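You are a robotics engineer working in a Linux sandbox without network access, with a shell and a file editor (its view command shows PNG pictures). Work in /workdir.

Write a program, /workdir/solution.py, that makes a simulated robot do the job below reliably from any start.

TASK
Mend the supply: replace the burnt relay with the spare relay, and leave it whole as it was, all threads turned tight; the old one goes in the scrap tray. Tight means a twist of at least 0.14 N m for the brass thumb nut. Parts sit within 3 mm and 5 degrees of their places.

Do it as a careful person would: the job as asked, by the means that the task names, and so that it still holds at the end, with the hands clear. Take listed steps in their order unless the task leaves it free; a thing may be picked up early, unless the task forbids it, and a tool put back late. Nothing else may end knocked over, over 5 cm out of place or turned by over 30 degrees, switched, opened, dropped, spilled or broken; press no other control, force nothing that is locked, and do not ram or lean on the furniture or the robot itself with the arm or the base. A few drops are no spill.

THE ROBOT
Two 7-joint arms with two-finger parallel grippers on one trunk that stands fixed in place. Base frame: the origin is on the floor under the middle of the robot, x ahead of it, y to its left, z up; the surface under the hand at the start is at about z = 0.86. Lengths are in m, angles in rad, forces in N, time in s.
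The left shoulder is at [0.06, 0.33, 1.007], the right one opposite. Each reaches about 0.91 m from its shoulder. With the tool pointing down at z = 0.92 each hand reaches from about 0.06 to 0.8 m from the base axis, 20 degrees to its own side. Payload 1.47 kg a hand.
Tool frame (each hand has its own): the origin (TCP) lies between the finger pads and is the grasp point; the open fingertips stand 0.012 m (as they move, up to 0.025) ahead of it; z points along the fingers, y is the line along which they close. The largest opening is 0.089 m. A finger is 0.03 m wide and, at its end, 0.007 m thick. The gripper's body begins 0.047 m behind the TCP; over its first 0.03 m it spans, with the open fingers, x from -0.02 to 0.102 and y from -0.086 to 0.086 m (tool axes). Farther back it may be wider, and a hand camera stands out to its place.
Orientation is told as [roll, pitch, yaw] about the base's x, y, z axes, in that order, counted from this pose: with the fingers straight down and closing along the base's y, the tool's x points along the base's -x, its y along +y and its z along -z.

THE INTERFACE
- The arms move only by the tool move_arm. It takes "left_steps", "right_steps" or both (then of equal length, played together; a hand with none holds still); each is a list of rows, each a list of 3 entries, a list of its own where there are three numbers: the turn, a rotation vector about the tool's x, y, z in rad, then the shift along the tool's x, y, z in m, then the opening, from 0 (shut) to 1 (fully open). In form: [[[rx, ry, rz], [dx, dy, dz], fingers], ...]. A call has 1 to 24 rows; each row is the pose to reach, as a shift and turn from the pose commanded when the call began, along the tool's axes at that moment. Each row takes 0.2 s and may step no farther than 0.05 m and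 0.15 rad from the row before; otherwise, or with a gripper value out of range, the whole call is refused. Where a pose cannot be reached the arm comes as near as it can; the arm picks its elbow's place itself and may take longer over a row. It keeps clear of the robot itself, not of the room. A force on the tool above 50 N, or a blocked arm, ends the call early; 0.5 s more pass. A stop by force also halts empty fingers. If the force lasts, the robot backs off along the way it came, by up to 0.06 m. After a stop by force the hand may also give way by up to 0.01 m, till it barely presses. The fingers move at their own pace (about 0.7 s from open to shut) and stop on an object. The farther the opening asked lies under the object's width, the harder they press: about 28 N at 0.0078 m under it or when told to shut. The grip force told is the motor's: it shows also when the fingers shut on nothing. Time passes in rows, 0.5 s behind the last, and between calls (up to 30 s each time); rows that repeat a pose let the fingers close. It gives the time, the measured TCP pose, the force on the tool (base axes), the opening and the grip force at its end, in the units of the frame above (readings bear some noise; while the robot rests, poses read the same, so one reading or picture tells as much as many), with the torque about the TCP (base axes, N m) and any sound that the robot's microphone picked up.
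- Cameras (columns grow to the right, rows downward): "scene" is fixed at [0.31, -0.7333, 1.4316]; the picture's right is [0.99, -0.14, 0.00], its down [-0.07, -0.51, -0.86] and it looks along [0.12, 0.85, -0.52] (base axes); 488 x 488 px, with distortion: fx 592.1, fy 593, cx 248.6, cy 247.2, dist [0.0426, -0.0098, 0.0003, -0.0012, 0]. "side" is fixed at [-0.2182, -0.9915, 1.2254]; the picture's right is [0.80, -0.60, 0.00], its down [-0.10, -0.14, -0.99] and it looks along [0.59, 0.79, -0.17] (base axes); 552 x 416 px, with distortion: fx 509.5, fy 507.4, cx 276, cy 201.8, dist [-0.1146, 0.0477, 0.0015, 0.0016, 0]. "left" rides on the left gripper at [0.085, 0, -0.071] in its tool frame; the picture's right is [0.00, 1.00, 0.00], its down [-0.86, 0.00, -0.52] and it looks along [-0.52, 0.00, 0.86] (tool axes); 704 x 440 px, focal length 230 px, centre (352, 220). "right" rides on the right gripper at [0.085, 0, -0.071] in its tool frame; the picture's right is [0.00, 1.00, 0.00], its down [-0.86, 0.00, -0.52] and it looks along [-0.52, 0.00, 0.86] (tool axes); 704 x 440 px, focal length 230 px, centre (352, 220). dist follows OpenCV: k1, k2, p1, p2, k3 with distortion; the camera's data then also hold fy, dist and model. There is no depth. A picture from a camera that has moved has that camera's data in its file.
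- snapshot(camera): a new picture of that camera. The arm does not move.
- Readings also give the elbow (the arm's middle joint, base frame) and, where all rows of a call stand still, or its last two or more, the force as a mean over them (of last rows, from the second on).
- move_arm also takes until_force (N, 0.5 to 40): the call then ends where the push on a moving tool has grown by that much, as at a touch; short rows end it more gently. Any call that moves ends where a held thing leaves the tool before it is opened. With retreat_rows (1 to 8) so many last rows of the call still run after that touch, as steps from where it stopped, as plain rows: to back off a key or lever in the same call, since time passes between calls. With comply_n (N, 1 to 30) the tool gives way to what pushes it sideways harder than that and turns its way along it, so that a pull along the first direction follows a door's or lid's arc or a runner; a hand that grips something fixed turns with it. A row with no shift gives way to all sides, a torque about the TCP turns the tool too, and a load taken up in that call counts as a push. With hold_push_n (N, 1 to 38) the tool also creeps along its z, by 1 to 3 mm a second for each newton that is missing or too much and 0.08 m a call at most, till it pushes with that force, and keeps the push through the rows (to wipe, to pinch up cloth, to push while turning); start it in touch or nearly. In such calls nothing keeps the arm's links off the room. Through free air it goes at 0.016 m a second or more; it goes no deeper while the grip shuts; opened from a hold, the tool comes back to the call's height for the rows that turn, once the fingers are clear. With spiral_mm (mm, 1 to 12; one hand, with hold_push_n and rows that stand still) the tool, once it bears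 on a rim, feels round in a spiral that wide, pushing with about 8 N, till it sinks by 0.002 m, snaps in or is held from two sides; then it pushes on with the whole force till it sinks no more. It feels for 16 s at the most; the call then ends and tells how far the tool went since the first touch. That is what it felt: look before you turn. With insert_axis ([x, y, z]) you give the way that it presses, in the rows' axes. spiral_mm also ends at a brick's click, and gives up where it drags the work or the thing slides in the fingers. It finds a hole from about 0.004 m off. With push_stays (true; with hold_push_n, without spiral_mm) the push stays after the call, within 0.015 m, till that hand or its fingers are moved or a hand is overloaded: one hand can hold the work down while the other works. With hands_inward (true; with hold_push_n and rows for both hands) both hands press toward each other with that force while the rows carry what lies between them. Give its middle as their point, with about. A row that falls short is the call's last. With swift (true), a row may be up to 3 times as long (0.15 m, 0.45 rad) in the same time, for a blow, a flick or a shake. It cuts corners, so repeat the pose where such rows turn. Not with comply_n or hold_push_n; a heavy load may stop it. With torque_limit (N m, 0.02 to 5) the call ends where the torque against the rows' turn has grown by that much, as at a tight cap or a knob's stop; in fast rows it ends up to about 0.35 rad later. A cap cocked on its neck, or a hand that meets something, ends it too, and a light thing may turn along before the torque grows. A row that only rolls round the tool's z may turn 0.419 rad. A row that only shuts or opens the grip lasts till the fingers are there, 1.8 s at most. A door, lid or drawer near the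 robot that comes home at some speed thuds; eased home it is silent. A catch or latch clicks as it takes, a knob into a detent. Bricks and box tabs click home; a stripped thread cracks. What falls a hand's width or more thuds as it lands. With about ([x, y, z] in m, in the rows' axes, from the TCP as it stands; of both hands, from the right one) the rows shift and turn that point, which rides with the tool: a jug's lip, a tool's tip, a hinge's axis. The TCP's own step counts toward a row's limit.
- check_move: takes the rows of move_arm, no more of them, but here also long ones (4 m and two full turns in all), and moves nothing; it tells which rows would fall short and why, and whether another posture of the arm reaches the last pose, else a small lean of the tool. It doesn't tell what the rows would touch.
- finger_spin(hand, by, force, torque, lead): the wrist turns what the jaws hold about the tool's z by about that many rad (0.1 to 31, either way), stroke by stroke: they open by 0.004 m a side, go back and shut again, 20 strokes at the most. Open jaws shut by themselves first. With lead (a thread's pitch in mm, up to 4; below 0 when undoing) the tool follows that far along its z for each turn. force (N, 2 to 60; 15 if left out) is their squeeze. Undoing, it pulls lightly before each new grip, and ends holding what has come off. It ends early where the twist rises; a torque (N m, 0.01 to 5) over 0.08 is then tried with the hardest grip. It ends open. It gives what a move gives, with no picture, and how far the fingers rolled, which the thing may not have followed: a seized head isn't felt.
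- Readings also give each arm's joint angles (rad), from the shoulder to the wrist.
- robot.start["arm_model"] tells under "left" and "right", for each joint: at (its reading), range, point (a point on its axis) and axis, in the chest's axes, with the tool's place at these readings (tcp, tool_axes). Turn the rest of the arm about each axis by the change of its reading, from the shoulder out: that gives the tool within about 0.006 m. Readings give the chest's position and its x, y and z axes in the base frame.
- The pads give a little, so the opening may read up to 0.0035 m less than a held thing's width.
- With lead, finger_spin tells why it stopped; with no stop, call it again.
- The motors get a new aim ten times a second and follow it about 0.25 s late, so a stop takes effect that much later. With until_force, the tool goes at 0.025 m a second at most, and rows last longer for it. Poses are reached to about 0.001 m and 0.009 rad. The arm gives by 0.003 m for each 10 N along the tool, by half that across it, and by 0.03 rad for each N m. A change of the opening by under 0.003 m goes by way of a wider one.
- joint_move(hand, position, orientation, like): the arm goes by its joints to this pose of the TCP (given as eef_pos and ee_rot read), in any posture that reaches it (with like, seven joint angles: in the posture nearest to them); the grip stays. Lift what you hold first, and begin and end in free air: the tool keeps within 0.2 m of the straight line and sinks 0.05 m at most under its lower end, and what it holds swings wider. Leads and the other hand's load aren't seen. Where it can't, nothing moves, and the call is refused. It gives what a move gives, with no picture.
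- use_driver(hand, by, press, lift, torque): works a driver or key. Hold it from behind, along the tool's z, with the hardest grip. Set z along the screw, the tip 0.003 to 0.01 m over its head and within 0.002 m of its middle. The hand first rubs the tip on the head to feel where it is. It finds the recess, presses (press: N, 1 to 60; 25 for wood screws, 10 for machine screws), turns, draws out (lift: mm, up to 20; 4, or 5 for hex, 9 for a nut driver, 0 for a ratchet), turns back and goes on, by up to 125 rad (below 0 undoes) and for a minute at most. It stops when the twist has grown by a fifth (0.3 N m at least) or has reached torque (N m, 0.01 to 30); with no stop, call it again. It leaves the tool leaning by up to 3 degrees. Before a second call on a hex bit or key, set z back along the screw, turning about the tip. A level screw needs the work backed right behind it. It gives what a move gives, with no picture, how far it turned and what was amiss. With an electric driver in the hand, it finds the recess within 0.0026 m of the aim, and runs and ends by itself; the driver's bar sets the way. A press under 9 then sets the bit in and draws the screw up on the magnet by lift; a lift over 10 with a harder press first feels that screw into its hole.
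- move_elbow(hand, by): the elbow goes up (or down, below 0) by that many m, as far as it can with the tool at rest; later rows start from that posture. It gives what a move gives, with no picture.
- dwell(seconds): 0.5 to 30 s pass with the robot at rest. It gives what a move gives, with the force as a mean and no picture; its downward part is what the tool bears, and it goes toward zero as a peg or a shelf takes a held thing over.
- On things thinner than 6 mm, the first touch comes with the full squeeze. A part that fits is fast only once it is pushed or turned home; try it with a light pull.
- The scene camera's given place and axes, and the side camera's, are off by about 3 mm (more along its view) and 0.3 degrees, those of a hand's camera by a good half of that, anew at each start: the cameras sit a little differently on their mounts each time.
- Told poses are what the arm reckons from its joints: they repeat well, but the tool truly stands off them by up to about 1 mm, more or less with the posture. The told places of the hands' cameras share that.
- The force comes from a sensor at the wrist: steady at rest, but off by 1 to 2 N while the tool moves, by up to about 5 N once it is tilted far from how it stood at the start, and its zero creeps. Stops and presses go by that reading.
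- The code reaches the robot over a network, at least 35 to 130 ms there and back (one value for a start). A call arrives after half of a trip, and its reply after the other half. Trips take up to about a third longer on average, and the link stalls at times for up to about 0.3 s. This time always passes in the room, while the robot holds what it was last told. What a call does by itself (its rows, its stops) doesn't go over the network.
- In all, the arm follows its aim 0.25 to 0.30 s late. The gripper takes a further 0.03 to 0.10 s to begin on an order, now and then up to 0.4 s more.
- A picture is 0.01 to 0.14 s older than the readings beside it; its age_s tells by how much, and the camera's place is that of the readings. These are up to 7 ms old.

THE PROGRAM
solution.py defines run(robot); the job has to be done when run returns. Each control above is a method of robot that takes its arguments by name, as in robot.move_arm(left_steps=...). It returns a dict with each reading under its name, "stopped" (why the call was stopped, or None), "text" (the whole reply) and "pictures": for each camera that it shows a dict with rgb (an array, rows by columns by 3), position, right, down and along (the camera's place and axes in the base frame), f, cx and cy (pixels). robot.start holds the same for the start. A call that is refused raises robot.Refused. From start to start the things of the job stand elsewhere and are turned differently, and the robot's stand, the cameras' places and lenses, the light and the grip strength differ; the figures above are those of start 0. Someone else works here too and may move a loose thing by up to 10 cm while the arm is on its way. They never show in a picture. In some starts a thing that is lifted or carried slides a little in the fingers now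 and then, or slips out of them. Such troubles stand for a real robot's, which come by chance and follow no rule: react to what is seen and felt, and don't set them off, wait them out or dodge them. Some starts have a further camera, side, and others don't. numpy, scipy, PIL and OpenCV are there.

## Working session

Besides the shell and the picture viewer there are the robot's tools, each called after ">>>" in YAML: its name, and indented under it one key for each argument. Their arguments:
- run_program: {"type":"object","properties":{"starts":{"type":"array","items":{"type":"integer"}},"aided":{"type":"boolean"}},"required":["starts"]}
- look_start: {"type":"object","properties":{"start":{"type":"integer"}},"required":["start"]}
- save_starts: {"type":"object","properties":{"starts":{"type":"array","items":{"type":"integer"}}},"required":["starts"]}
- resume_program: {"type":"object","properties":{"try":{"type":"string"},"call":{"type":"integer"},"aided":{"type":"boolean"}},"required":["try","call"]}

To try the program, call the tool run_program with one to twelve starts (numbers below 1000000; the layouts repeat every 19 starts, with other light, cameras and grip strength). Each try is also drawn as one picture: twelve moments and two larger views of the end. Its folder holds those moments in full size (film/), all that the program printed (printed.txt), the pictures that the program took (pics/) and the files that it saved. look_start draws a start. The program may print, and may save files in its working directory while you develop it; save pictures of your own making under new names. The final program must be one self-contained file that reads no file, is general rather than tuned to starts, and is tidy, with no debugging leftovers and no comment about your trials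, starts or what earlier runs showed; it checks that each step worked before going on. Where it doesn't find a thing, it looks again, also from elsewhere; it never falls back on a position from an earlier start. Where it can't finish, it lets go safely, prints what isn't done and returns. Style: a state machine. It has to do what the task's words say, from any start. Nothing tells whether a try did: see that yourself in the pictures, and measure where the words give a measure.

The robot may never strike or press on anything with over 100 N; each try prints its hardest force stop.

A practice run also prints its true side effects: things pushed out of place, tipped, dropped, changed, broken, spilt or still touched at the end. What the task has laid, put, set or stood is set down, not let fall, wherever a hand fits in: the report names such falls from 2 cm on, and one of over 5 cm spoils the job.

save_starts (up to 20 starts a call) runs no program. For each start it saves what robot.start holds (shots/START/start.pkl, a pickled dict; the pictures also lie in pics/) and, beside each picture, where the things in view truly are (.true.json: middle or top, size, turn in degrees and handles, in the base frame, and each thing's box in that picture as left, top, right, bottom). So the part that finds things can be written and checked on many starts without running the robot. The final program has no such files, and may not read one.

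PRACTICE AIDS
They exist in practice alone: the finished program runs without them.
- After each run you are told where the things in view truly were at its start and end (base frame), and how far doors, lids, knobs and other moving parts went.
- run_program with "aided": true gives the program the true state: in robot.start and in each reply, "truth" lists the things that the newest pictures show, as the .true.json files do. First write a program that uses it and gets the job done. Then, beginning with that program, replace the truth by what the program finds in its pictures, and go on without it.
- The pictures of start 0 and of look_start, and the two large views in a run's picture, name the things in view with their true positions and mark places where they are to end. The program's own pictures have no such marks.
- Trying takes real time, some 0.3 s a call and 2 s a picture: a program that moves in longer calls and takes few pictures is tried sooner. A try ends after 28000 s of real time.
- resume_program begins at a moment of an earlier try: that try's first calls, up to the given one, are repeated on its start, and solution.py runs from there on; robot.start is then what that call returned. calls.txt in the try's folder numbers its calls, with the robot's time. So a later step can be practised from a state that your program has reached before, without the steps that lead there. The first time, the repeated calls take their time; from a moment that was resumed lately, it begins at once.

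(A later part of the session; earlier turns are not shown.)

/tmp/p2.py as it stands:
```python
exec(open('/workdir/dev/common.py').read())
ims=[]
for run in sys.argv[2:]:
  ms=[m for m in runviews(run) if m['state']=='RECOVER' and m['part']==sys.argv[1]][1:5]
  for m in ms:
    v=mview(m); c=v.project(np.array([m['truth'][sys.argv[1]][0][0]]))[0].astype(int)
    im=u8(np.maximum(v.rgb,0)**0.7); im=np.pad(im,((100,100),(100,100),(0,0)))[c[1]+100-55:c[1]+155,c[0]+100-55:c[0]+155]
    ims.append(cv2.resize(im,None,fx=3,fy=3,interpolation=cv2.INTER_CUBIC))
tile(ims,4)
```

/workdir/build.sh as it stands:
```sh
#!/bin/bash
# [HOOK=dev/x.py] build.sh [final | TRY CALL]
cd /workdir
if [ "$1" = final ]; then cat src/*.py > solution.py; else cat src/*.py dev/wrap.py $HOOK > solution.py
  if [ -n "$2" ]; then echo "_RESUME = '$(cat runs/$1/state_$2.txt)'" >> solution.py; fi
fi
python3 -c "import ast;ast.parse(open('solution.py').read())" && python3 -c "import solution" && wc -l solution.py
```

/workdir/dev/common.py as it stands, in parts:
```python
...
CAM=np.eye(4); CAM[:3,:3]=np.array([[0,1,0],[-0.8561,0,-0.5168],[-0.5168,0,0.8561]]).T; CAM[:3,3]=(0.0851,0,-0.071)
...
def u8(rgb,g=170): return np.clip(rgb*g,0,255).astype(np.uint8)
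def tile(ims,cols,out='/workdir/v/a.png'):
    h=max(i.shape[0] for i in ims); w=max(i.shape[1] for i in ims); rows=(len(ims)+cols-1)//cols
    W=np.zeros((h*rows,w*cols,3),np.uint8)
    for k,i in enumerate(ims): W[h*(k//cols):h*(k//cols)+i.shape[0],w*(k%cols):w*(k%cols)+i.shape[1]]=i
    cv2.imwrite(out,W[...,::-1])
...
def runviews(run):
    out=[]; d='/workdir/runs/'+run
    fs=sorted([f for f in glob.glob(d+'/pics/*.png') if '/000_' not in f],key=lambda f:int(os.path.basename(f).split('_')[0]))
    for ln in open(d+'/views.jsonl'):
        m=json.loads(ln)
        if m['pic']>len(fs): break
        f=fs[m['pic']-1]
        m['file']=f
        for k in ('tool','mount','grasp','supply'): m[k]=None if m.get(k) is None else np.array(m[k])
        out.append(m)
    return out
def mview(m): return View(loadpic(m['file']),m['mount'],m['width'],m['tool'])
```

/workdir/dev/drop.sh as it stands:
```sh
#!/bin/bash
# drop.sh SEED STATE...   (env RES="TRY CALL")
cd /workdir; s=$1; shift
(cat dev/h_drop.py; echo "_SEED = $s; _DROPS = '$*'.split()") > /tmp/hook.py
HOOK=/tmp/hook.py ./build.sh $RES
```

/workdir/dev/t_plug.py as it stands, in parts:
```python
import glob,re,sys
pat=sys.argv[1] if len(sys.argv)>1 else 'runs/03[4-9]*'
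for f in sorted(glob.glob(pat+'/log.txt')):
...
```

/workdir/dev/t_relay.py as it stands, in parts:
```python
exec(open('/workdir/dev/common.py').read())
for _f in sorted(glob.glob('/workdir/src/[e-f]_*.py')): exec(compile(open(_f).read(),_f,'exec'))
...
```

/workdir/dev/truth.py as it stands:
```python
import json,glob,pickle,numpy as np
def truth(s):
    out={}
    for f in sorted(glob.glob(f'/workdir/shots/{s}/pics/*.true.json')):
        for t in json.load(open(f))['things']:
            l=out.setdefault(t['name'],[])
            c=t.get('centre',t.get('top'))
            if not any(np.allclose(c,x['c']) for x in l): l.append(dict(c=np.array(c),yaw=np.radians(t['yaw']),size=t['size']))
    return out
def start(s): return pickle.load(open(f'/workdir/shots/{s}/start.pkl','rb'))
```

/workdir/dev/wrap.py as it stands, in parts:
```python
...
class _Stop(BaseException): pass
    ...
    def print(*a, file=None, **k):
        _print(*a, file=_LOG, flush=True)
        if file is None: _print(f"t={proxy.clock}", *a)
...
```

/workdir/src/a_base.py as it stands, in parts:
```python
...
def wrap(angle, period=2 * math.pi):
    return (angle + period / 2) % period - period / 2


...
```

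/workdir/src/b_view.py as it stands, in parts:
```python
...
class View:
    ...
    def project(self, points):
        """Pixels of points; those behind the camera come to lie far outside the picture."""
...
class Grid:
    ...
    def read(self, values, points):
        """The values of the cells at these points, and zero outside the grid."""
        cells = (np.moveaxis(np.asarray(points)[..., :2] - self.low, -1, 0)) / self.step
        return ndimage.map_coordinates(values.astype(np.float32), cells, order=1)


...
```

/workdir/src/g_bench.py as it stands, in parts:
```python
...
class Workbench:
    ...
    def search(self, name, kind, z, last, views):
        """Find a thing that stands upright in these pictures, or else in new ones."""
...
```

View /workdir/v/a.png

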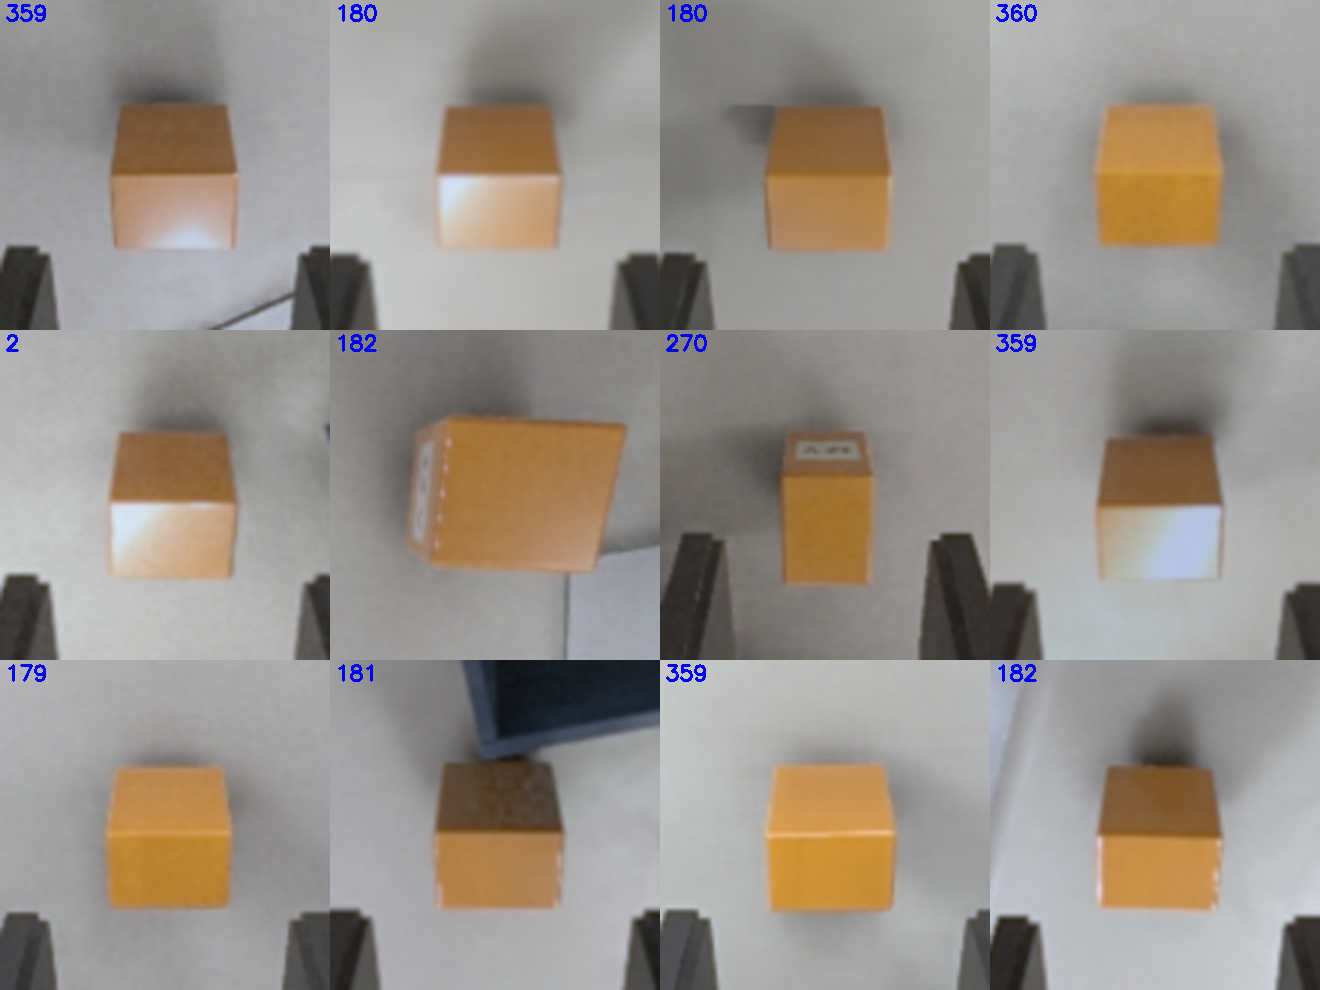

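```bash
cd /workdir && cat > /tmp/p4.py <<'E'
exec(open('/workdir/dev/common.py').read())
name=sys.argv[1]; out=[]
for run in sorted(glob.glob('runs/04[0-4]*')+glob.glob('runs/03[4-9]*')):
  if not os.path.exists(run+'/views.jsonl'): continue
  for m in runviews(os.path.basename(run)):
    if m['state']!='RECOVER' or m['part']!=name or m['load'] or m['tool'][2,3]>1.02 or name not in m['truth']: continue
    t=m['truth'][name][0]
    if t[2]>3: continue
    eye=(m['tool']@CAM)[:3,3]; d=eye-np.array(t[0])
    if np.linalg.norm(d)>0.25: continue
    rel=(np.degrees(np.arctan2(d[1],d[0]))-t[1])%360
    out.append((rel,m,t))
out.sort(key=lambda e:e[0]); print(len(out))
ims=[]
for want in np.arange(0,360,15):
    rel,m,t=min(out,key=lambda e:abs(wrap(e[0]-want,360)))
    v=mview(m); c=v.project(np.array([t[0]]))[0].astype(int)
    im=u8(np.maximum(v.rgb,0)**0.7); im=np.pad(im,((100,100),(100,100),(0,0)))[c[1]+100-35:c[1]+135,c[0]+100-35:c[0]+135]
    im=cv2.resize(im,None,fx=3,fy=3,interpolation=cv2.INTER_CUBIC)
    cv2.putText(im,f"{rel:.0f}",(5,20),0,0.7,(0,0,255),2); ims.append(im)
tile(ims,6,sys.argv[2])
E
python3 /tmp/p4.py 'spare relay' v/a.png; python3 /tmp/p4.py 'burnt relay' v/b.png
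```

```text
75
5
```

View /workdir/v/a.png

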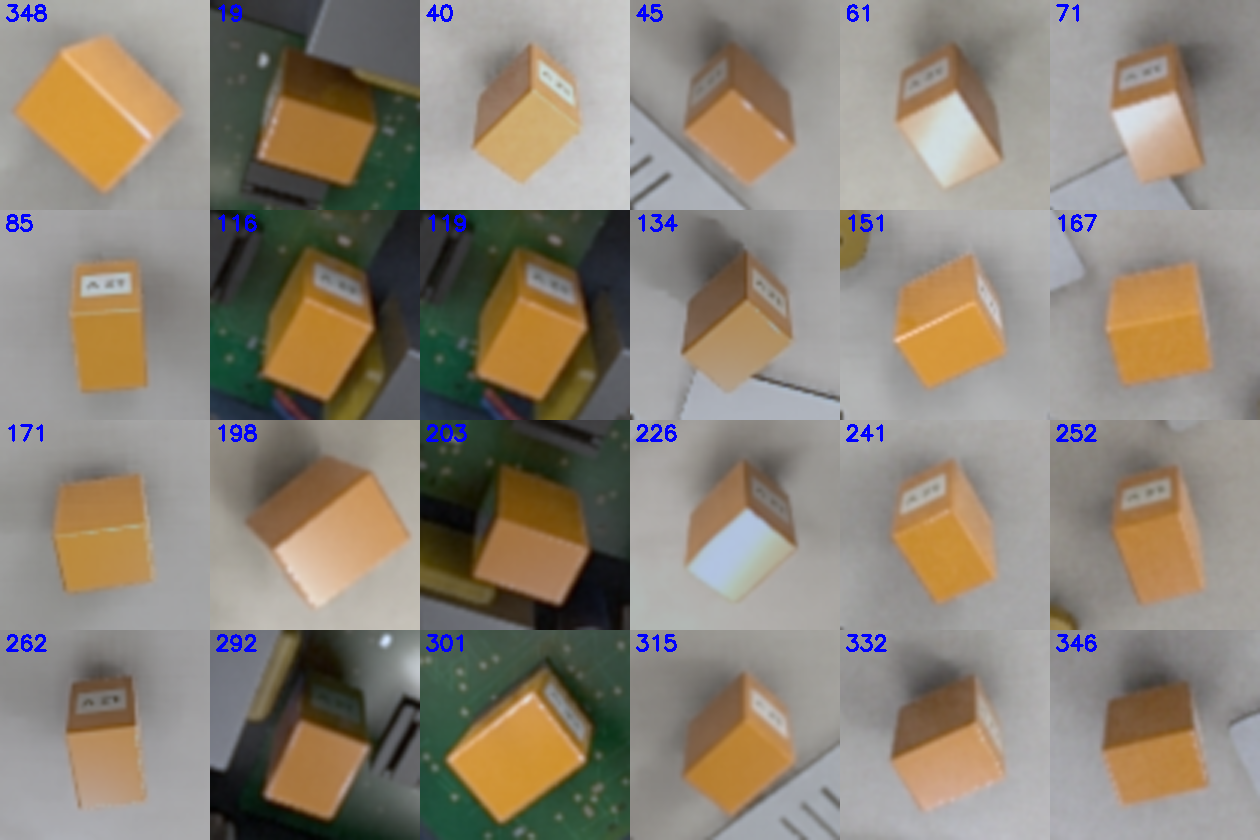

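View /workdir/v/b.png

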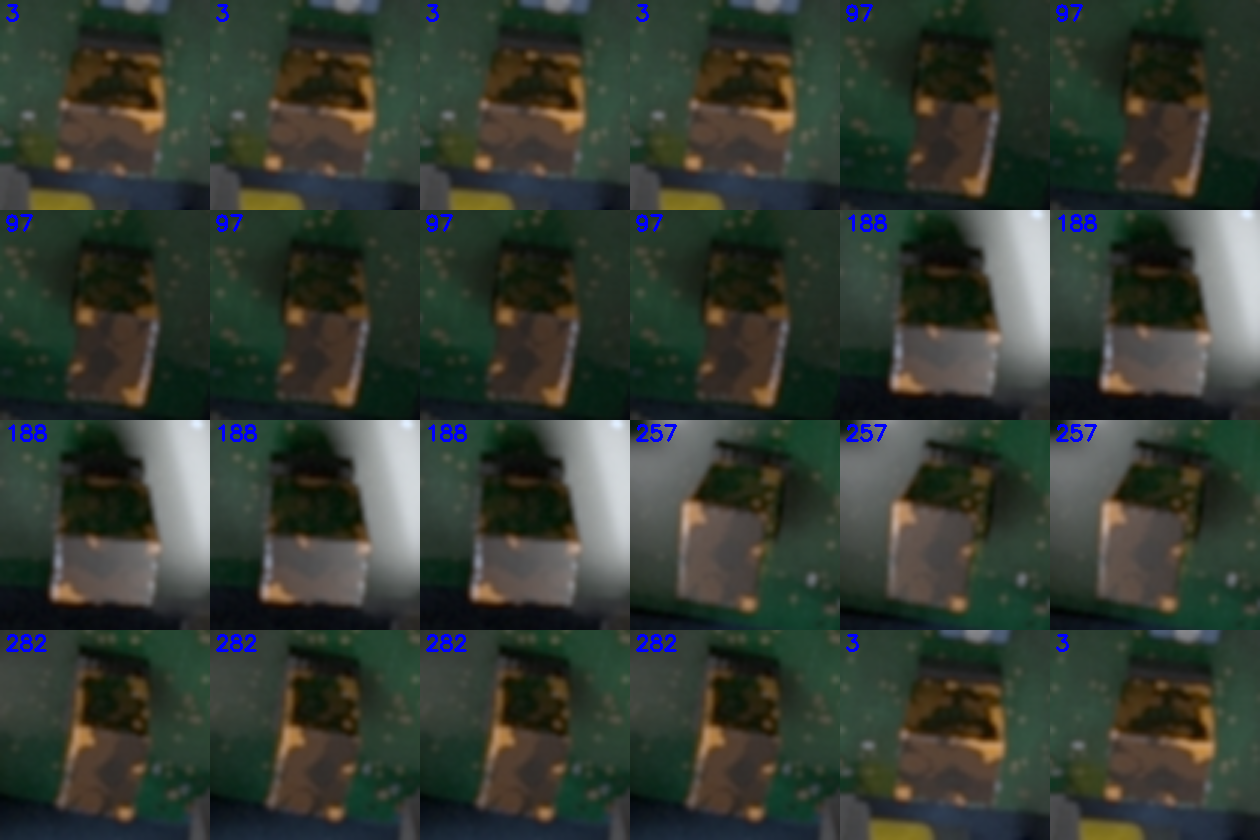

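```bash
cd /workdir && n=$(grep -n "did not close" runs/044_start101/log.txt | cut -d: -f1); sed -n "$((n-16)),$((n+3))p" runs/044_start101/log.txt | sed -e "s/'bench suppl[^]]*\][^]]*\], //" | cut -c1-200; for r in runs/044*; do grep -h "near THE_SPARE" $r/log.txt | grep -o "s=[0-9.]*\|NONE" | tr '\n' ' '; grep -h "height spare" $r/log.txt | tr '\n' ' '; echo; done
```

```text
  243 t=394.8 joint r {} p=[0.5298, -0.2213, 0.9978] r=[-0.002, 0.002, 2.932] F=[-0.1, 0.2, 0.5] M=[-0.02, -0.01, -0.01] w=0.0281 g=0.0
  244 t=396.9 joint r {} p=[0.4858, -0.3345, 0.9852] r=[0.0, 0.002, 1.56] F=[-0.3, 0.0, 0.1] M=[0.01, -0.04, 0.01] w=0.0281 g=0.1
  246 t=398.0 SNAP#27 right truth {'supply cove': [([0.487, -0.334, 0.871], -91.0, 0)], 'spare relay': [([0.56, -0.142, 0.894], 63.0, 0)], 'brass thumb': [([0.455, -0.013, 0.866], 96.0, 0), ([0.519, -
    near THE_COVER from [0.4861 -0.3341 0.8600 yaw 89.60 tilt 0.00] -> [0.4864 -0.3342 0.8600 yaw 89.55 tilt 0.00] s=1.00 n=124 d=0.20
  247 t=401.2 move_ r {'until_force': 6.0, 'n': 10, 'rz': 0.001, 'd': [-0.1, -0.3, 45.3], 'o': np.float64(28.0)} p=[0.4867, -0.3341, 0.9399] r=[0.0, 0.002, 1.564] F=[-0.1, 0.1, 0.2] M=[0.0, -0.02, -0.
  249 t=402.2 SNAP#28 right truth {'supply cove': [([0.487, -0.334, 0.871], -91.0, 0)], 'spare relay': [([0.56, -0.142, 0.894], 63.0, 0)], 'brass thumb': [([0.455, -0.013, 0.866], 96.0, 0), ([0.519, -
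    near THE_COVER from [0.4864 -0.3342 0.8600 yaw 89.55 tilt 0.00] -> [0.4862 -0.3341 0.8600 yaw 89.55 tilt 0.00] s=1.00 n=75 d=0.20
  250 t=405.4 move_ r {'until_force': 6.0, 'n': 10, 'rz': 0.001, 'd': [-0.2, 0.5, 45.1], 'o': np.float64(28.0)} p=[0.4861, -0.3337, 0.895] r=[-0.001, -0.007, 1.564] F=[0.2, 0.2, 0.1] M=[-0.01, 0.02, -
  251 t=406.3 move_ r {'n': 1, 'rz': 0.001, 'd': [0.4, -0.1, 1.0], 'o': np.float64(28.0)} p=[0.4861, -0.3335, 0.8936] r=[0.0, 0.002, 1.564] F=[-0.3, 0.0, 0.1] M=[0.02, -0.06, 0.0] w=0.0281 g=0.0
  252 t=407.1 move_ r {'n': 1, 'rz': 0.001, 'd': [0.6, -0.1, 1.6], 'o': np.float64(28.0)} p=[0.4859, -0.3349, 0.8926] r=[0.0, 0.002, 1.564] F=[-0.2, -0.2, -0.2] M=[0.04, -0.03, -0.01] w=0.0281 g=0.0
  253 t=408.0 move_ r {'n': 1, 'rz': 0.001, 'd': [-0.8, -0.3, 2.6], 'o': np.float64(28.0)} p=[0.486, -0.3334, 0.8894] r=[0.002, 0.002, 1.564] F=[-0.4, 0.2, -0.1] M=[-0.03, -0.05, 0.0] w=0.0281 g=0.1
  254 t=408.9 move_ r {'n': 1, 'rz': 0.001, 'd': [0.7, -0.2, -0.6], 'o': np.float64(28.0)} p=[0.487, -0.3349, 0.8905] r=[-0.002, -0.007, 1.555] F=[0.1, -0.1, 0.3] M=[0.03, 0.01, -0.01] w=0.0281 g=0.0
  255 t=409.7 move_ r {'n': 1, 'rz': -0.008, 'd': [-0.8, 0.8, 0.5], 'o': np.float64(28.0)} p=[0.4861, -0.3336, 0.8894] r=[0.0, 0.002, 1.564] F=[0.4, -0.1, 0.2] M=[0.02, 0.05, 0.0] w=0.0281 g=0.1
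  256 t=410.8 move_ r {'n': 1, 'rz': 0.0, 'd': [0.0, 0.0, 0.0], 'o': 0.0} p=[0.4861, -0.3336, 0.8894] r=[0.0, 0.002, 1.564] F=[0.3, -0.1, 0.2] M=[0.03, 0.04, -0.01] w=0.0 g=22.4
  257 t=412.2 move_ r {'n': 1, 'rz': 0.0, 'd': [0.0, 0.0, 0.0], 'o': np.float64(28.0)} p=[0.4861, -0.3336, 0.8894] r=[0.0, 0.002, 1.564] F=[0.2, -0.5, 0.2] M=[0.09, 0.03, -0.01] w=0.0281 g=0.1
  258 t=413.6 move_ r {'n': 4, 'rz': 0.0, 'd': [0.2, 0.0, -95.6], 'o': np.float64(28.0)} p=[0.4852, -0.3337, 0.9854] r=[0.0, 0.002, 1.564] F=[-0.2, -0.1, 0.0] M=[0.03, -0.03, -0.02] w=0.0281 g=0.1
FIT_COVER: the fingers did not close on the cover.
=== RECOVER cover t=413.6 call 258
  259 t=413.6 SNAP#29 scene truth {'supply cove': [([0.479, -0.392, 0.871], -91.0, 0)], 'spare relay': [([0.56, -0.142, 0.894], 63.0, 0)], 'brass thumb': [([0.455, -0.013, 0.866], 96.0, 0), ([0.519, -
  260 t=419.2 joint r {} p=[0.4867, -0.3338, 1.1005] r=[0.005, -0.002, -0.55] F=[-0.2, -0.1, 0.2] M=[0.02, -0.02, -0.02] w=0.0281 g=0.0
s=0.94 s=0.94 s=0.98     height spare relay -0.65 
s=0.83 s=0.90 s=1.00     height spare relay -0.08 
s=0.92 s=0.99 s=0.99     height spare relay 0.69 
s=0.92 s=0.88 s=1.00     height spare relay -0.58 
s=0.83 s=0.97 s=1.00     height spare relay 0.05 
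s=0.96 NONE s=0.97 s=0.90 s=1.00     height spare relay -0.67 
s=0.97 s=1.00 s=0.90 s=0.94 s=0.95 s=1.00     height spare relay -0.77 
s=0.89 s=0.81 s=0.85 s=0.95 s=0.88 s=0.94     height spare relay 0.41 
s=0.95 s=0.97 s=0.97     height spare relay -0.83 
s=0.99 s=0.93 s=0.98 s=0.95 s=0.99 s=0.97 s=0.99     height spare relay -0.64 
s=0.99 s=0.95 s=1.00     height spare relay -0.83 
s=0.95 s=0.92 s=1.00     height spare relay 2.44 
```

```bash
cd /workdir && dev/drop.sh 5 SCRAP_RELAY@ PLUG_SPARE@
```

```text
2319 solution.py
```

>>> run_program:
  starts: [122,123,124,125,126,127,128,129]
  aided: true

```text
start 122: the program ran to its end; ended at 725 s after 369 calls; force stops 0; side effects: none; picture: runs/046_start122/film.png
truly, at the start (base frame, m): bench supply case middle [0.496, -0.17, 0.898], turned -103.0 degrees; supply cover middle [0.504, -0.172, 0.935], turned -103.0 degrees; spare relay middle [0.47, -0.367, 0.881], turned 94.0 degrees; brass thumb nut middle [0.523, -0.088, 0.933], turned -103.0 degrees; brass thumb nut middle [0.484, -0.256, 0.933], turned -103.0 degrees; scrap top [0.449, 0.13, 0.864], turned -90.0 degrees; scrap tray middle [0.449, 0.13, 0.875], turned -90.0 degrees; supply leaflet middle [0.722, -0.004, 0.993], turned -85.0 degrees
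truly, at the end (base frame, m): bench supply case middle [0.494, -0.17, 0.898], turned -104.0 degrees; supply cover middle [0.454, -0.527, 0.871], turned -163.0 degrees; spare relay middle [0.47, -0.367, 0.881], turned 94.0 degrees; brass thumb nut middle [0.374, -0.03, 0.866], turned 104.0 degrees; brass thumb nut middle [0.374, -0.333, 0.866], turned -118.0 degrees; burnt relay middle [0.534, -0.191, 0.88], turned 31.0 degrees; scrap top [0.449, 0.13, 0.864], turned -90.0 degrees
t=245.6 PARK_COVER: the cover slipped out of the fingers.
t=271.9   ->FITT tilt 0/0 z0.935 err 8
t=374.1 SCRAP_RELAY: the burnt relay slipped out of the fingers.
t=434.5   ->LOOS tilt 27/90 z0.885 err 6
t=446.7 SCRAP_RELAY: something bars the way to the burnt relay.
t=473.9   ->LOOS tilt 90/90 z0.885 err 3
t=529.2 SCRAP_RELAY: the burnt relay slipped out of the fingers.
t=546.3   ->LOOS tilt 90/90 z0.88 err 3
t=595.9 SCRAP_RELAY: the fingers did not close on the burnt relay.
t=622.2   ->LOOS tilt 90/90 z0.88 err 3
t=665.3 SCRAP_RELAY: something bars the way to the burnt relay.
t=688.9   ->LOOS tilt 90/90 z0.88 err 2
t=724.9 Not done: the burnt relay is not in the scrap tray; the spare relay is not plugged in; the cover is not on; a thumb nut is not tight.

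start 123: the program ran to its end; ended at 822 s after 459 calls; force stops 0; side effects: none; picture: runs/046_start123/film.png
truly, at the start (base frame, m): bench supply case middle [0.507, -0.177, 0.898], turned -81.0 degrees; supply cover middle [0.515, -0.176, 0.935], turned -81.0 degrees; spare relay middle [0.461, -0.324, 0.881], turned -24.0 degrees; brass thumb nut middle [0.501, -0.091, 0.933], turned -81.0 degrees; brass thumb nut middle [0.529, -0.261, 0.933], turned -81.0 degrees; scrap top [0.498, 0.06, 0.864], turned 106.0 degrees; scrap tray middle [0.498, 0.06, 0.875], turned 106.0 degrees; black tool tray middle [0.725, -0.534, 0.89], turned -90.0 degrees; supply leaflet middle [0.762, 0.085, 0.993], turned -96.0 degrees; orange desoldering pump middle [0.735, -0.584, 0.874], turned -82.0 degrees; grey banana plug middle [0.646, -0.703, 0.864], turned -90.0 degrees
truly, at the end (base frame, m): bench supply case middle [0.506, -0.177, 0.898], turned -81.0 degrees; supply cover middle [0.422, -0.512, 0.871], turned -118.0 degrees; spare relay middle [0.519, -0.211, 0.894], turned -81.0 degrees; brass thumb nut middle [0.342, -0.11, 0.866], turned 96.0 degrees; brass thumb nut middle [0.357, -0.237, 0.866], turned -164.0 degrees; burnt relay middle [0.499, 0.062, 0.885], turned -45.0 degrees; scrap top [0.498, 0.06, 0.864], turned 106.0 degrees
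t=356.5 PLUG_SPARE: the spare relay slipped out of the fingers.
t=378.0   ->LOOS tilt 180/180 z0.891 err 4
t=480.6   ->LOOS tilt 180/180 z0.881 err 4
t=567.6   ->LOOS tilt 90/90 z0.874 err 3
t=662.0   ->LOOS tilt 0/0 z0.881 err 3
t=722.3 PLUG_SPARE: the spare relay slipped out of the fingers.
t=743.3   ->LOOS tilt 0/0 z0.891 err 3
t=821.9 Not done: the cover is not on; a thumb nut is not tight.

start 124: the program ran to its end; ended at 795 s after 374 calls; force stops 0; side effects: none; picture: runs/046_start124/film.png
truly, at the start (base frame, m): bench supply case middle [0.452, 0.062, 0.898], turned -22.0 degrees; supply cover middle [0.455, 0.069, 0.935], turned -22.0 degrees; spare relay middle [0.34, -0.177, 0.881], turned 102.0 degrees; brass thumb nut middle [0.376, 0.101, 0.933], turned -22.0 degrees; brass thumb nut middle [0.535, 0.037, 0.933], turned -22.0 degrees; burnt relay middle [0.489, 0.056, 0.894], turned -22.0 degrees; scrap top [0.399, 0.28, 0.864], turned -90.0 degrees; scrap tray middle [0.399, 0.28, 0.875], turned -90.0 degrees; supply leaflet middle [0.725, 0.233, 0.993], turned -91.0 degrees
truly, at the end (base frame, m): bench supply case middle [0.452, 0.062, 0.898], turned -22.0 degrees; supply cover middle [0.455, -0.268, 0.871], turned -126.0 degrees; spare relay middle [0.34, -0.177, 0.881], turned 102.0 degrees; brass thumb nut middle [0.342, -0.062, 0.866], turned 103.0 degrees; brass thumb nut middle [0.421, -0.078, 0.866], turned -149.0 degrees; burnt relay middle [0.469, 0.105, 0.891], turned -107.0 degrees; scrap top [0.399, 0.28, 0.864], turned -90.0 degrees; scrap tray middle [0.399, 0.28, 0.875], turned -90.0 degrees
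t=331.2 SCRAP_RELAY: the burnt relay slipped out of the fingers.
t=352.5   ->LOOS tilt 180/180 z0.891 err 5
t=391.5 SCRAP_RELAY: something bars the way to the burnt relay.
t=414.0   ->LOOS tilt 180/180 z0.891 err 5
t=457.1 SCRAP_RELAY: something bars the way to the burnt relay.
t=476.3   ->LOOS tilt 180/180 z0.891 err 5
t=518.0 SCRAP_RELAY: something bars the way to the burnt relay.
t=642.3   ->LOOS tilt 180/180 z0.891 err 4
t=683.4 SCRAP_RELAY: something bars the way to the burnt relay.
t=754.0   ->LOOS tilt 180/180 z0.891 err 5
t=795.4 Not done: the burnt relay is not in the scrap tray; the spare relay is not plugged in; the cover is not on; a thumb nut is not tight.

start 125: the program ran to its end; ended at 786 s after 414 calls; force stops 0; side effects: none; picture: runs/046_start125/film.png
truly, at the start (base frame, m): bench supply case middle [0.591, -0.087, 0.898], turned -110.0 degrees; supply cover middle [0.598, -0.09, 0.935], turned -110.0 degrees; spare relay middle [0.731, -0.086, 0.881], turned -69.0 degrees; brass thumb nut middle [0.628, -0.009, 0.933], turned -110.0 degrees; brass thumb nut middle [0.568, -0.171, 0.933], turned -110.0 degrees; scrap top [0.689, 0.184, 0.864], turned -20.0 degrees; scrap tray middle [0.689, 0.184, 0.875], turned -20.0 degrees
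truly, at the end (base frame, m): bench supply case middle [0.589, -0.086, 0.898], turned -111.0 degrees; supply cover middle [0.584, -0.366, 0.871], turned -94.0 degrees; spare relay middle [0.584, -0.123, 0.894], turned -112.0 degrees; brass thumb nut middle [0.518, 0.114, 0.866], turned 102.0 degrees; brass thumb nut middle [0.583, -0.558, 0.866], turned -145.0 degrees; burnt relay middle [0.689, 0.183, 0.885], turned -45.0 degrees; scrap top [0.689, 0.184, 0.864], turned -20.0 degrees
t=403.2 PLUG_SPARE: the spare relay slipped out of the fingers.
t=432.8   ->LOOS tilt 180/180 z0.891 err 4
t=530.3   ->LOOS tilt 180/180 z0.881 err 4
t=611.7   ->LOOS tilt 90/90 z0.87 err 3
t=689.6   ->LOOS tilt 0/0 z0.881 err 3
t=785.6 Not done: the cover is not on; a thumb nut is not tight.

start 126: the program ran to its end; ended at 548 s after 321 calls; force stops 0; side effects: none; picture: runs/046_start126/film.png
truly, at the start (base frame, m): bench supply case middle [0.645, 0.107, 0.898], turned -105.0 degrees; supply cover middle [0.653, 0.105, 0.935], turned -105.0 degrees; spare relay middle [0.628, -0.198, 0.881], turned -42.0 degrees; brass thumb nut middle [0.675, 0.188, 0.933], turned -105.0 degrees; brass thumb nut middle [0.631, 0.022, 0.933], turned -105.0 degrees; scrap top [0.549, 0.33, 0.864], turned -90.0 degrees; scrap tray middle [0.549, 0.33, 0.875], turned -90.0 degrees
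truly, at the end (base frame, m): bench supply case middle [0.645, 0.107, 0.898], turned -105.0 degrees; supply cover middle [0.534, -0.125, 0.871], turned -134.0 degrees; spare relay middle [0.644, 0.07, 0.894], turned 75.0 degrees; brass thumb nut middle [0.503, 0.178, 0.866], turned 37.0 degrees; brass thumb nut middle [0.471, 0.034, 0.866], turned 141.0 degrees; burnt relay middle [0.55, 0.331, 0.885], turned -135.0 degrees; scrap top [0.549, 0.33, 0.864], turned -90.0 degrees; scrap tray middle [0.549, 0.33, 0.875], turned -90.0 degrees
t=446.5 PLUG_SPARE: the spare relay slipped out of the fingers.
t=468.2   ->LOOS tilt 0/0 z0.891 err 3
t=547.8 Not done: the cover is not on; a thumb nut is not tight.

start 127: the program ran to its end; ended at 530 s after 300 calls; force stops 0; side effects: none; picture: runs/046_start127/film.png
truly, at the start (base frame, m): bench supply case middle [0.581, -0.181, 0.898], turned -113.0 degrees; supply cover middle [0.589, -0.184, 0.935], turned -113.0 degrees; spare relay middle [0.434, -0.318, 0.881], turned -94.0 degrees; brass thumb nut middle [0.622, -0.105, 0.933], turned -113.0 degrees; brass thumb nut middle [0.555, -0.263, 0.933], turned -113.0 degrees; scrap top [0.499, 0.13, 0.864], turned -90.0 degrees; scrap tray middle [0.499, 0.13, 0.875], turned -90.0 degrees
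truly, at the end (base frame, m): bench supply case middle [0.58, -0.18, 0.898], turned -114.0 degrees; supply cover middle [0.517, -0.431, 0.871], turned -147.0 degrees; spare relay middle [0.573, -0.217, 0.894], turned -114.0 degrees; brass thumb nut middle [0.471, -0.047, 0.866], turned 92.0 degrees; brass thumb nut middle [0.423, -0.175, 0.866], turned -98.0 degrees; burnt relay middle [0.499, 0.135, 0.885], turned 0.0 degrees; scrap top [0.499, 0.13, 0.864], turned -90.0 degrees
t=293.5 SCRAP_RELAY: the burnt relay slipped out of the fingers.
t=316.9   ->LOOS tilt 180/180 z0.891 err 6
t=417.8 PLUG_SPARE: the spare relay slipped out of the fingers.
t=444.0   ->LOOS tilt 0/0 z0.891 err 3
t=530.1 Not done: the cover is not on; a thumb nut is not tight.

start 128: the program ran to its end; ended at 954 s after 517 calls; force stops 0; side effects: none; picture: runs/046_start128/film.png
truly, at the start (base frame, m): bench supply case middle [0.503, 0.031, 0.898], turned -68.0 degrees; supply cover middle [0.51, 0.033, 0.935], turned -68.0 degrees; spare relay middle [0.492, -0.117, 0.881], turned 98.0 degrees; brass thumb nut middle [0.479, 0.113, 0.933], turned -68.0 degrees; brass thumb nut middle [0.542, -0.047, 0.933], turned -68.0 degrees; burnt relay middle [0.523, 0.0, 0.894], turned -68.0 degrees; scrap top [0.449, 0.23, 0.864], turned -90.0 degrees; scrap tray middle [0.449, 0.23, 0.875], turned -90.0 degrees
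truly, at the end (base frame, m): bench supply case middle [0.501, 0.031, 0.898], turned -69.0 degrees; supply cover middle [0.453, -0.27, 0.871], turned -36.0 degrees; spare relay middle [0.521, -0.001, 0.895], turned -69.0 degrees; brass thumb nut middle [0.373, -0.062, 0.866], turned 99.0 degrees; brass thumb nut middle [0.357, 0.018, 0.866], turned -133.0 degrees; burnt relay middle [0.449, 0.228, 0.885], turned -45.0 degrees; scrap top [0.449, 0.23, 0.864], turned -90.0 degrees; scrap tray middle [0.449, 0.23, 0.875], turned -90.0 degrees
t=324.9 SCRAP_RELAY: the burnt relay slipped out of the fingers.
t=373.4   ->LOOS tilt 20/21 z0.898 err 4
t=458.5 PLUG_SPARE: the spare relay slipped out of the fingers.
t=508.2   ->LOOS tilt 90/90 z0.88 err 4
t=569.7   ->LOOS tilt 90/90 z0.87 err 3
t=643.4   ->LOOS tilt 0/0 z0.881 err 3
t=691.9 PLUG_SPARE: the fingers did not close on the spare relay.
t=710.1   ->LOOS tilt 90/90 z0.87 err 3
t=789.9   ->LOOS tilt 90/90 z0.87 err 3
t=858.7   ->LOOS tilt 0/0 z0.881 err 3
t=954.0 Not done: the cover is not on; a thumb nut is not tight.

start 129: the program ran to its end; ended at 651 s after 361 calls; force stops 0; side effects: none; picture: runs/046_start129/film.png
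truly, at the start (base frame, m): bench supply case middle [0.465, -0.158, 0.898], turned -51.0 degrees; supply cover middle [0.471, -0.153, 0.935], turned -51.0 degrees; spare relay middle [0.433, -0.361, 0.881], turned -58.0 degrees; brass thumb nut middle [0.417, -0.086, 0.933], turned -51.0 degrees; brass thumb nut middle [0.526, -0.219, 0.933], turned -51.0 degrees; burnt relay middle [0.494, -0.181, 0.894], turned -51.0 degrees; scrap top [0.449, 0.13, 0.864], turned -90.0 degrees; scrap tray middle [0.449, 0.13, 0.875], turned -90.0 degrees; supply leaflet middle [0.818, 0.019, 0.993], turned -99.0 degrees
truly, at the end (base frame, m): bench supply case middle [0.462, -0.159, 0.898], turned -52.0 degrees; supply cover middle [0.454, -0.557, 0.871], turned -75.0 degrees; spare relay middle [0.491, -0.182, 0.894], turned -53.0 degrees; brass thumb nut middle [0.358, 0.002, 0.866], turned 109.0 degrees; brass thumb nut middle [0.372, -0.286, 0.866], turned -174.0 degrees; burnt relay middle [0.449, 0.131, 0.885], turned 0.0 degrees; scrap top [0.449, 0.13, 0.864], turned -90.0 degrees
t=362.7 PLUG_SPARE: the spare relay slipped out of the fingers.
t=380.1   ->LOOS tilt 106/106 z0.889 err 2
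t=488.7   ->LOOS tilt 90/90 z0.87 err 5
t=557.7   ->LOOS tilt 0/0 z0.881 err 3
t=650.6 Not done: the cover is not on; a thumb nut is not tight.
```

```bash
cd /workdir && ./build.sh final && n=$(grep -n "### DROP" runs/046_start124/log.txt | head -1 | cut -d: -f1); tail -n +$n runs/046_start124/log.txt | grep -v "SNAP\|joint \|^      >" | cut -c1-190 | head -48; python3 /tmp/p2.py 'burnt relay' 046_start124 046_start122
```

```text
2160 solution.py
### DROP SCRAP_RELAY@ [0.4973 0.0769 0.9523 yaw -19.68 tilt 0.21] [0.036 0.023 0.093]
  195 t=331.2 move_ l {'n': 1, 'rz': 0.0, 'd': [0.0, 0.0, 0.0], 'o': 35.0} p=[0.4973, 0.077, 0.9989] r=[-0.004, 0.0, 1.229] F=[-0.1, -0.3, -0.1] M=[0.06, -0.02, -0.01] w=0.0347 g=0.1 el=0.29
SCRAP_RELAY: the burnt relay slipped out of the fingers.
=== RECOVER burnt relay t=331.2 call 195
  200 t=338.7 move_ l {'n': 1, 'rz': 0.0, 'd': [0.0, 0.0, 0.0], 'o': 35.0} p=[0.4972, 0.0769, 1.1001] r=[0.0, -0.002, -1.065] F=[-0.3, -0.5, -0.1] M=[0.1, -0.04, -0.02] w=0.0347 g=0.0 el=0.2
    lying_at s=0.82 n=203
    examine burnt relay [0.468 0.107 0.905] -> [0.4689 0.1059 0.9105 yaw -106.62 tilt 0.00]
    locate burnt relay -> [0.4689 0.1059 0.9105 yaw -106.62 tilt 0.00] centre [0.4689 0.1059 0.8865] axis [-0. -0. -1.]
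  ->LOOS tilt 180/180 z0.891 err 5
=== SCRAP_RELAY burnt relay t=352.5 call 212
    grasp burnt relay left [-0.0030 -0.0040 -0.0049 yaw -92.31 tilt 16.15] clear -0.4
  213 t=383.9 move_ l {'n': 1, 'rz': 0.0, 'd': [0.0, 0.0, 0.0], 'o': np.float64(31.2)} p=[0.4485, 0.1004, 1.0054] r=[-0.002, -0.004, 0.344] F=[-0.5, -0.6, 0.0] M=[0.1, -0.07, -0.01] w=0.0307
    near THE_BURNT from [0.4689 0.1059 0.9105 yaw -106.62 tilt 0.00] -> [0.4693 0.1061 0.9105 yaw -103.45 tilt 0.00] s=0.80 n=49 d=0.28
  217 t=387.4 move_ l {'n': 1, 'rz': -0.049, 'd': [-2.0, -13.4, -2.3], 'o': np.float64(31.2)} p=[0.4624, 0.0906, 0.9847] r=[0.202, -0.199, -0.243] F=[-0.4, -0.7, 0.3] M=[0.12, -0.04, -0.01] 
  218 t=390.5 move_ l {'until_force': 6.0, 'n': 14, 'rz': -0.008, 'd': [13.7, -0.2, 64.2], 'o': np.float64(31.2)} p=[0.4633, 0.0979, 0.9413] r=[0.197, -0.208, -0.236] F=[-0.7, -1.7, 0.1] M=[
  219 t=391.5 move_ l {'n': 2, 'rz': -0.0, 'd': [-9.4, 0.0, -43.5], 'o': np.float64(31.2)} p=[0.4623, 0.0906, 0.9851] r=[0.197, -0.204, -0.236] F=[-0.4, -0.4, 0.0] M=[0.08, -0.06, -0.01] w=0
SCRAP_RELAY: something bars the way to the burnt relay.
=== RECOVER burnt relay t=391.5 call 219
  224 t=400.6 move_ l {'n': 1, 'rz': 0.0, 'd': [0.0, 0.0, 0.0], 'o': 35.0} p=[0.4693, 0.1062, 1.1002] r=[0.003, 0.002, -1.045] F=[-0.3, -0.5, -0.1] M=[0.09, -0.05, -0.02] w=0.0347 g=0.1 el=0
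    lying_at s=0.83 n=205
    examine burnt relay [0.467 0.108 0.905] -> [0.4692 0.1060 0.9106 yaw -106.86 tilt 0.00]
    locate burnt relay -> [0.4692 0.1060 0.9106 yaw -106.86 tilt 0.00] centre [0.4692 0.106  0.8866] axis [-0. -0. -1.]
  ->LOOS tilt 180/180 z0.891 err 5
=== SCRAP_RELAY burnt relay t=414.0 call 236
    grasp burnt relay left [-0.0030 -0.0000 -0.0027 yaw 90.00 tilt 11.46] clear -0.1
  237 t=445.0 move_ l {'n': 1, 'rz': 0.0, 'd': [0.0, 0.0, 0.0], 'o': np.float64(30.3)} p=[0.4484, 0.102, 1.0053] r=[-0.002, -0.002, 0.346] F=[-0.6, -0.4, 0.0] M=[0.08, -0.1, -0.02] w=0.0301 
    near THE_BURNT from [0.4692 0.1060 0.9106 yaw -106.86 tilt 0.00] -> [0.4692 0.1064 0.9106 yaw -108.56 tilt 0.00] s=0.80 n=76 d=0.20
  241 t=450.9 move_ l {'n': 1, 'rz': 0.024, 'd': [-0.2, 13.8, -2.8], 'o': np.float64(30.3)} p=[0.4639, 0.0902, 0.985] r=[-0.199, 0.007, 2.824] F=[-0.8, -0.6, -0.2] M=[0.14, -0.13, -0.03] w=0
  242 t=452.6 move_ l {'until_force': 6.0, 'n': 5, 'rz': 0.008, 'd': [-0.2, 0.5, 22.1], 'o': np.float64(30.3)} p=[0.465, 0.0936, 0.9633] r=[-0.206, -0.003, 2.815] F=[-0.6, -0.6, -0.1] M=[0.1
    near THE_BURNT from [0.4692 0.1064 0.9106 yaw -108.56 tilt 0.00] -> [0.4686 0.1058 0.9106 yaw -105.79 tilt 0.00] s=0.72 n=76 d=0.20
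  245 t=455.9 move_ l {'until_force': 6.0, 'n': 10, 'rz': -0.05, 'd': [-0.1, 0.6, 46.2], 'o': np.float64(30.3)} p=[0.466, 0.0969, 0.9441] r=[-0.199, 0.001, 2.841] F=[-1.2, -0.9, 0.5] M=[0.12
  246 t=457.1 move_ l {'n': 2, 'rz': 0.0, 'd': [0.0, 0.0, -41.7], 'o': np.float64(30.3)} p=[0.4632, 0.0889, 0.9848] r=[-0.197, 0.0, 2.841] F=[-0.6, -0.3, -0.2] M=[0.08, -0.1, -0.03] w=0.0301
SCRAP_RELAY: something bars the way to the burnt relay.
=== RECOVER burnt relay t=457.1 call 246
  251 t=462.8 move_ l {'n': 1, 'rz': 0.0, 'd': [0.0, 0.0, 0.0], 'o': 35.0} p=[0.4687, 0.1059, 1.1003] r=[-0.002, -0.004, -1.04] F=[-0.7, -0.3, -0.5] M=[0.08, -0.11, -0.03] w=0.0347 g=0.0 el=
    lying_at s=0.82 n=205
    examine burnt relay [0.464 0.106 0.899] -> [0.4690 0.1060 0.9106 yaw 72.53 tilt 0.00]
    locate burnt relay -> [0.4690 0.1060 0.9106 yaw 72.53 tilt 0.00] centre [0.469  0.106  0.8866] axis [-0. -0. -1.]
  ->LOOS tilt 180/180 z0.891 err 5
=== SCRAP_RELAY burnt relay t=476.3 call 263
    grasp burnt relay left [-0.0000 -0.0180 0.0030 yaw -90.00 tilt 0.00] clear -0.3
  264 t=507.4 move_ l {'n': 1, 'rz': 0.0, 'd': [0.0, 0.0, 0.0], 'o': np.float64(27.0)} p=[0.4453, 0.0998, 1.0046] r=[-0.002, 0.002, 0.335] F=[-0.8, -0.6, -0.1] M=[0.12, -0.13, -0.02] w=0.026
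    near THE_BURNT from [0.4690 0.1060 0.9106 yaw 72.53 tilt 0.00] -> [0.4688 0.1059 0.9106 yaw 71.95 tilt 0.00] s=0.85 n=61 d=0.23
  268 t=514.2 move_ l {'until_force': 6.0, 'n': 6, 'rz': 0.007, 'd': [-0.1, 0.0, 27.4], 'o': np.float64(27.0)} p=[0.4859, 0.1005, 0.958] r=[-0.009, 0.0, 2.826] F=[-0.8, -0.6, -0.3] M=[0.12, 
    near THE_BURNT from [0.4688 0.1059 0.9106 yaw 71.95 tilt 0.00] -> [0.4694 0.1059 0.9106 yaw 72.61 tilt 0.00] s=0.84 n=61 d=0.21
  271 t=517.0 move_ l {'until_force': 6.0, 'n': 9, 'rz': -0.012, 'd': [0.8, 0.1, 44.7], 'o': np.float64(27.0)} p=[0.4867, 0.1004, 0.9496] r=[-0.004, 0.0, 2.836] F=[-0.5, -0.4, 0.4] M=[0.13, 
  272 t=518.0 move_ l {'n': 2, 'rz': 0.0, 'd': [0.0, 0.0, -35.4], 'o': np.float64(27.0)} p=[0.486, 0.1004, 0.9847] r=[-0.002, 0.0, 2.834] F=[-0.5, -0.6, -0.4] M=[0.12, -0.08, -0.02] w=0.0267
SCRAP_RELAY: something bars the way to the burnt relay.
```

View /workdir/v/a.png

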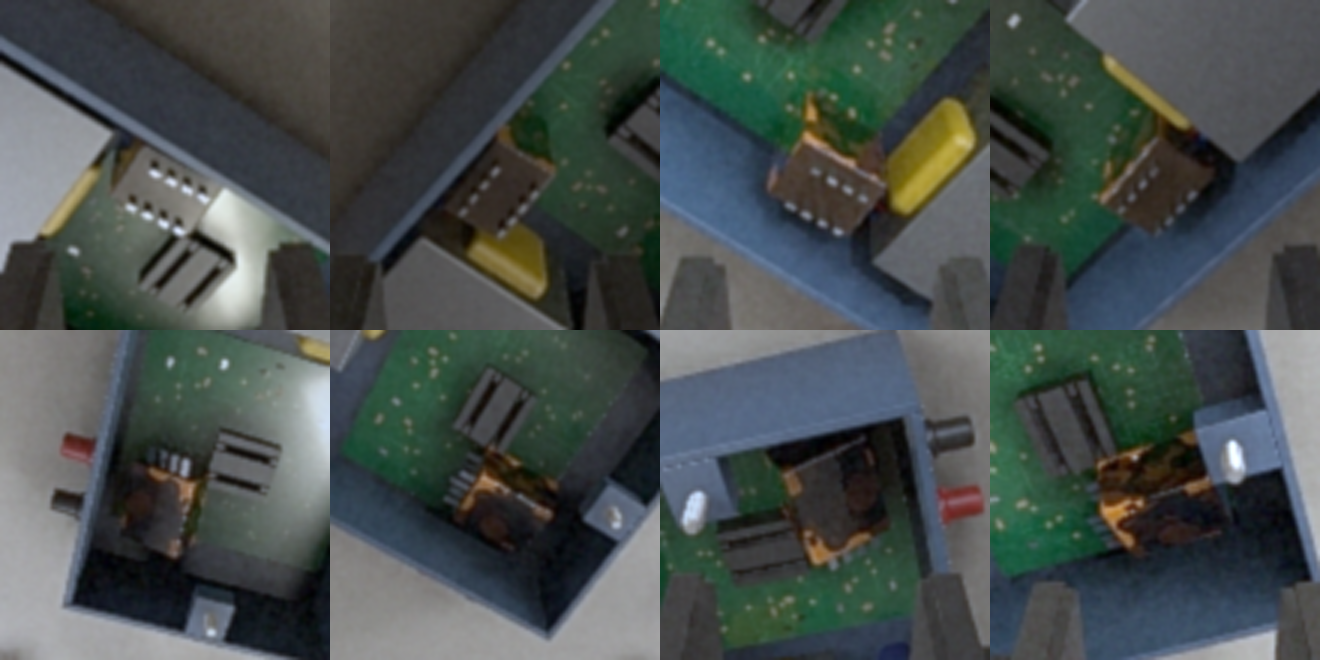

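```bash
cd /workdir && python3 - <<'E'
import glob,re
out=[]
for f in sorted(glob.glob('runs/04[1-6]*/log.txt')):
    secs=open(f).read().split('\n=== ')
    for a,b in zip(secs,secs[1:]):
        if not a.startswith('RECOVER') or 'relay' not in a.split('\n')[0]: continue
        m=re.search(r'grasp (\w+) relay .* clear (\S+)',b)
        if not m: continue
        z=re.search(r'centre \[ *(\S+) +(\S+) +(\S+?) *\]',a)
        res='BAR' if 'bars the way' in b else 'NOCLOSE' if 'did not close' in b else 'FAST' if 'holds fast' in b else 'GONE' if 'not where' in b else 'slip' if 'slipped' in b else 'ok'
        if float(m.group(2))<6: out.append((float(m.group(2)),res,f.split('/')[1][:3]+'/'+f.split('start')[1].split('/')[0]))
print(' | '.join(f'{c} {r} {n}' for c,r,n in sorted(out)))
E
grep -n "=== \|  ->" runs/046_start122/log.txt | tail -18; grep -n "=== " runs/046_start124/log.txt | tail -9 | head -4
```

```text
-1.3 BAR 046/122 | -0.9 ok 043/96 | -0.4 BAR 046/122 | -0.4 BAR 046/124 | -0.3 BAR 046/124 | -0.1 BAR 046/124 | -0.0 BAR 046/124 | 0.5 NOCLOSE 046/122 | 1.0 ok 043/93 | 1.3 NOCLOSE 043/96 | 2.0 ok 046/123 | 2.3 ok 043/94 | 2.4 ok 043/96 | 2.8 ok 046/127 | 2.8 ok 046/128 | 2.9 ok 043/90 | 3.0 slip 046/122 | 3.9 ok 046/123 | 4.7 NOCLOSE 043/96 | 5.4 ok 043/91 | 5.7 ok 046/129
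186:=== PARK_COVER cover t=314.5 call 167
205:=== FIND_SOCKET None t=338.4 call 182
211:=== PULL_RELAY burnt relay t=348.1 call 187
226:=== SCRAP_RELAY burnt relay t=365.7 call 199
234:=== RECOVER burnt relay t=374.1 call 206
257:  ->LOOS tilt 27/90 z0.885 err 6
258:=== SCRAP_RELAY burnt relay t=434.5 call 232
269:=== RECOVER burnt relay t=446.7 call 239
289:  ->LOOS tilt 90/90 z0.885 err 3
290:=== SCRAP_RELAY burnt relay t=473.9 call 262
309:=== RECOVER burnt relay t=529.2 call 279
325:  ->LOOS tilt 90/90 z0.88 err 3
326:=== SCRAP_RELAY burnt relay t=546.3 call 296
346:=== RECOVER burnt relay t=595.9 call 313
365:  ->LOOS tilt 90/90 z0.88 err 3
366:=== SCRAP_RELAY burnt relay t=622.2 call 334
379:=== RECOVER burnt relay t=665.3 call 343
397:  ->LOOS tilt 90/90 z0.88 err 2
218:=== RECOVER burnt relay t=331.2 call 195
235:=== SCRAP_RELAY burnt relay t=352.5 call 212
246:=== RECOVER burnt relay t=391.5 call 219
263:=== SCRAP_RELAY burnt relay t=414.0 call 236
```

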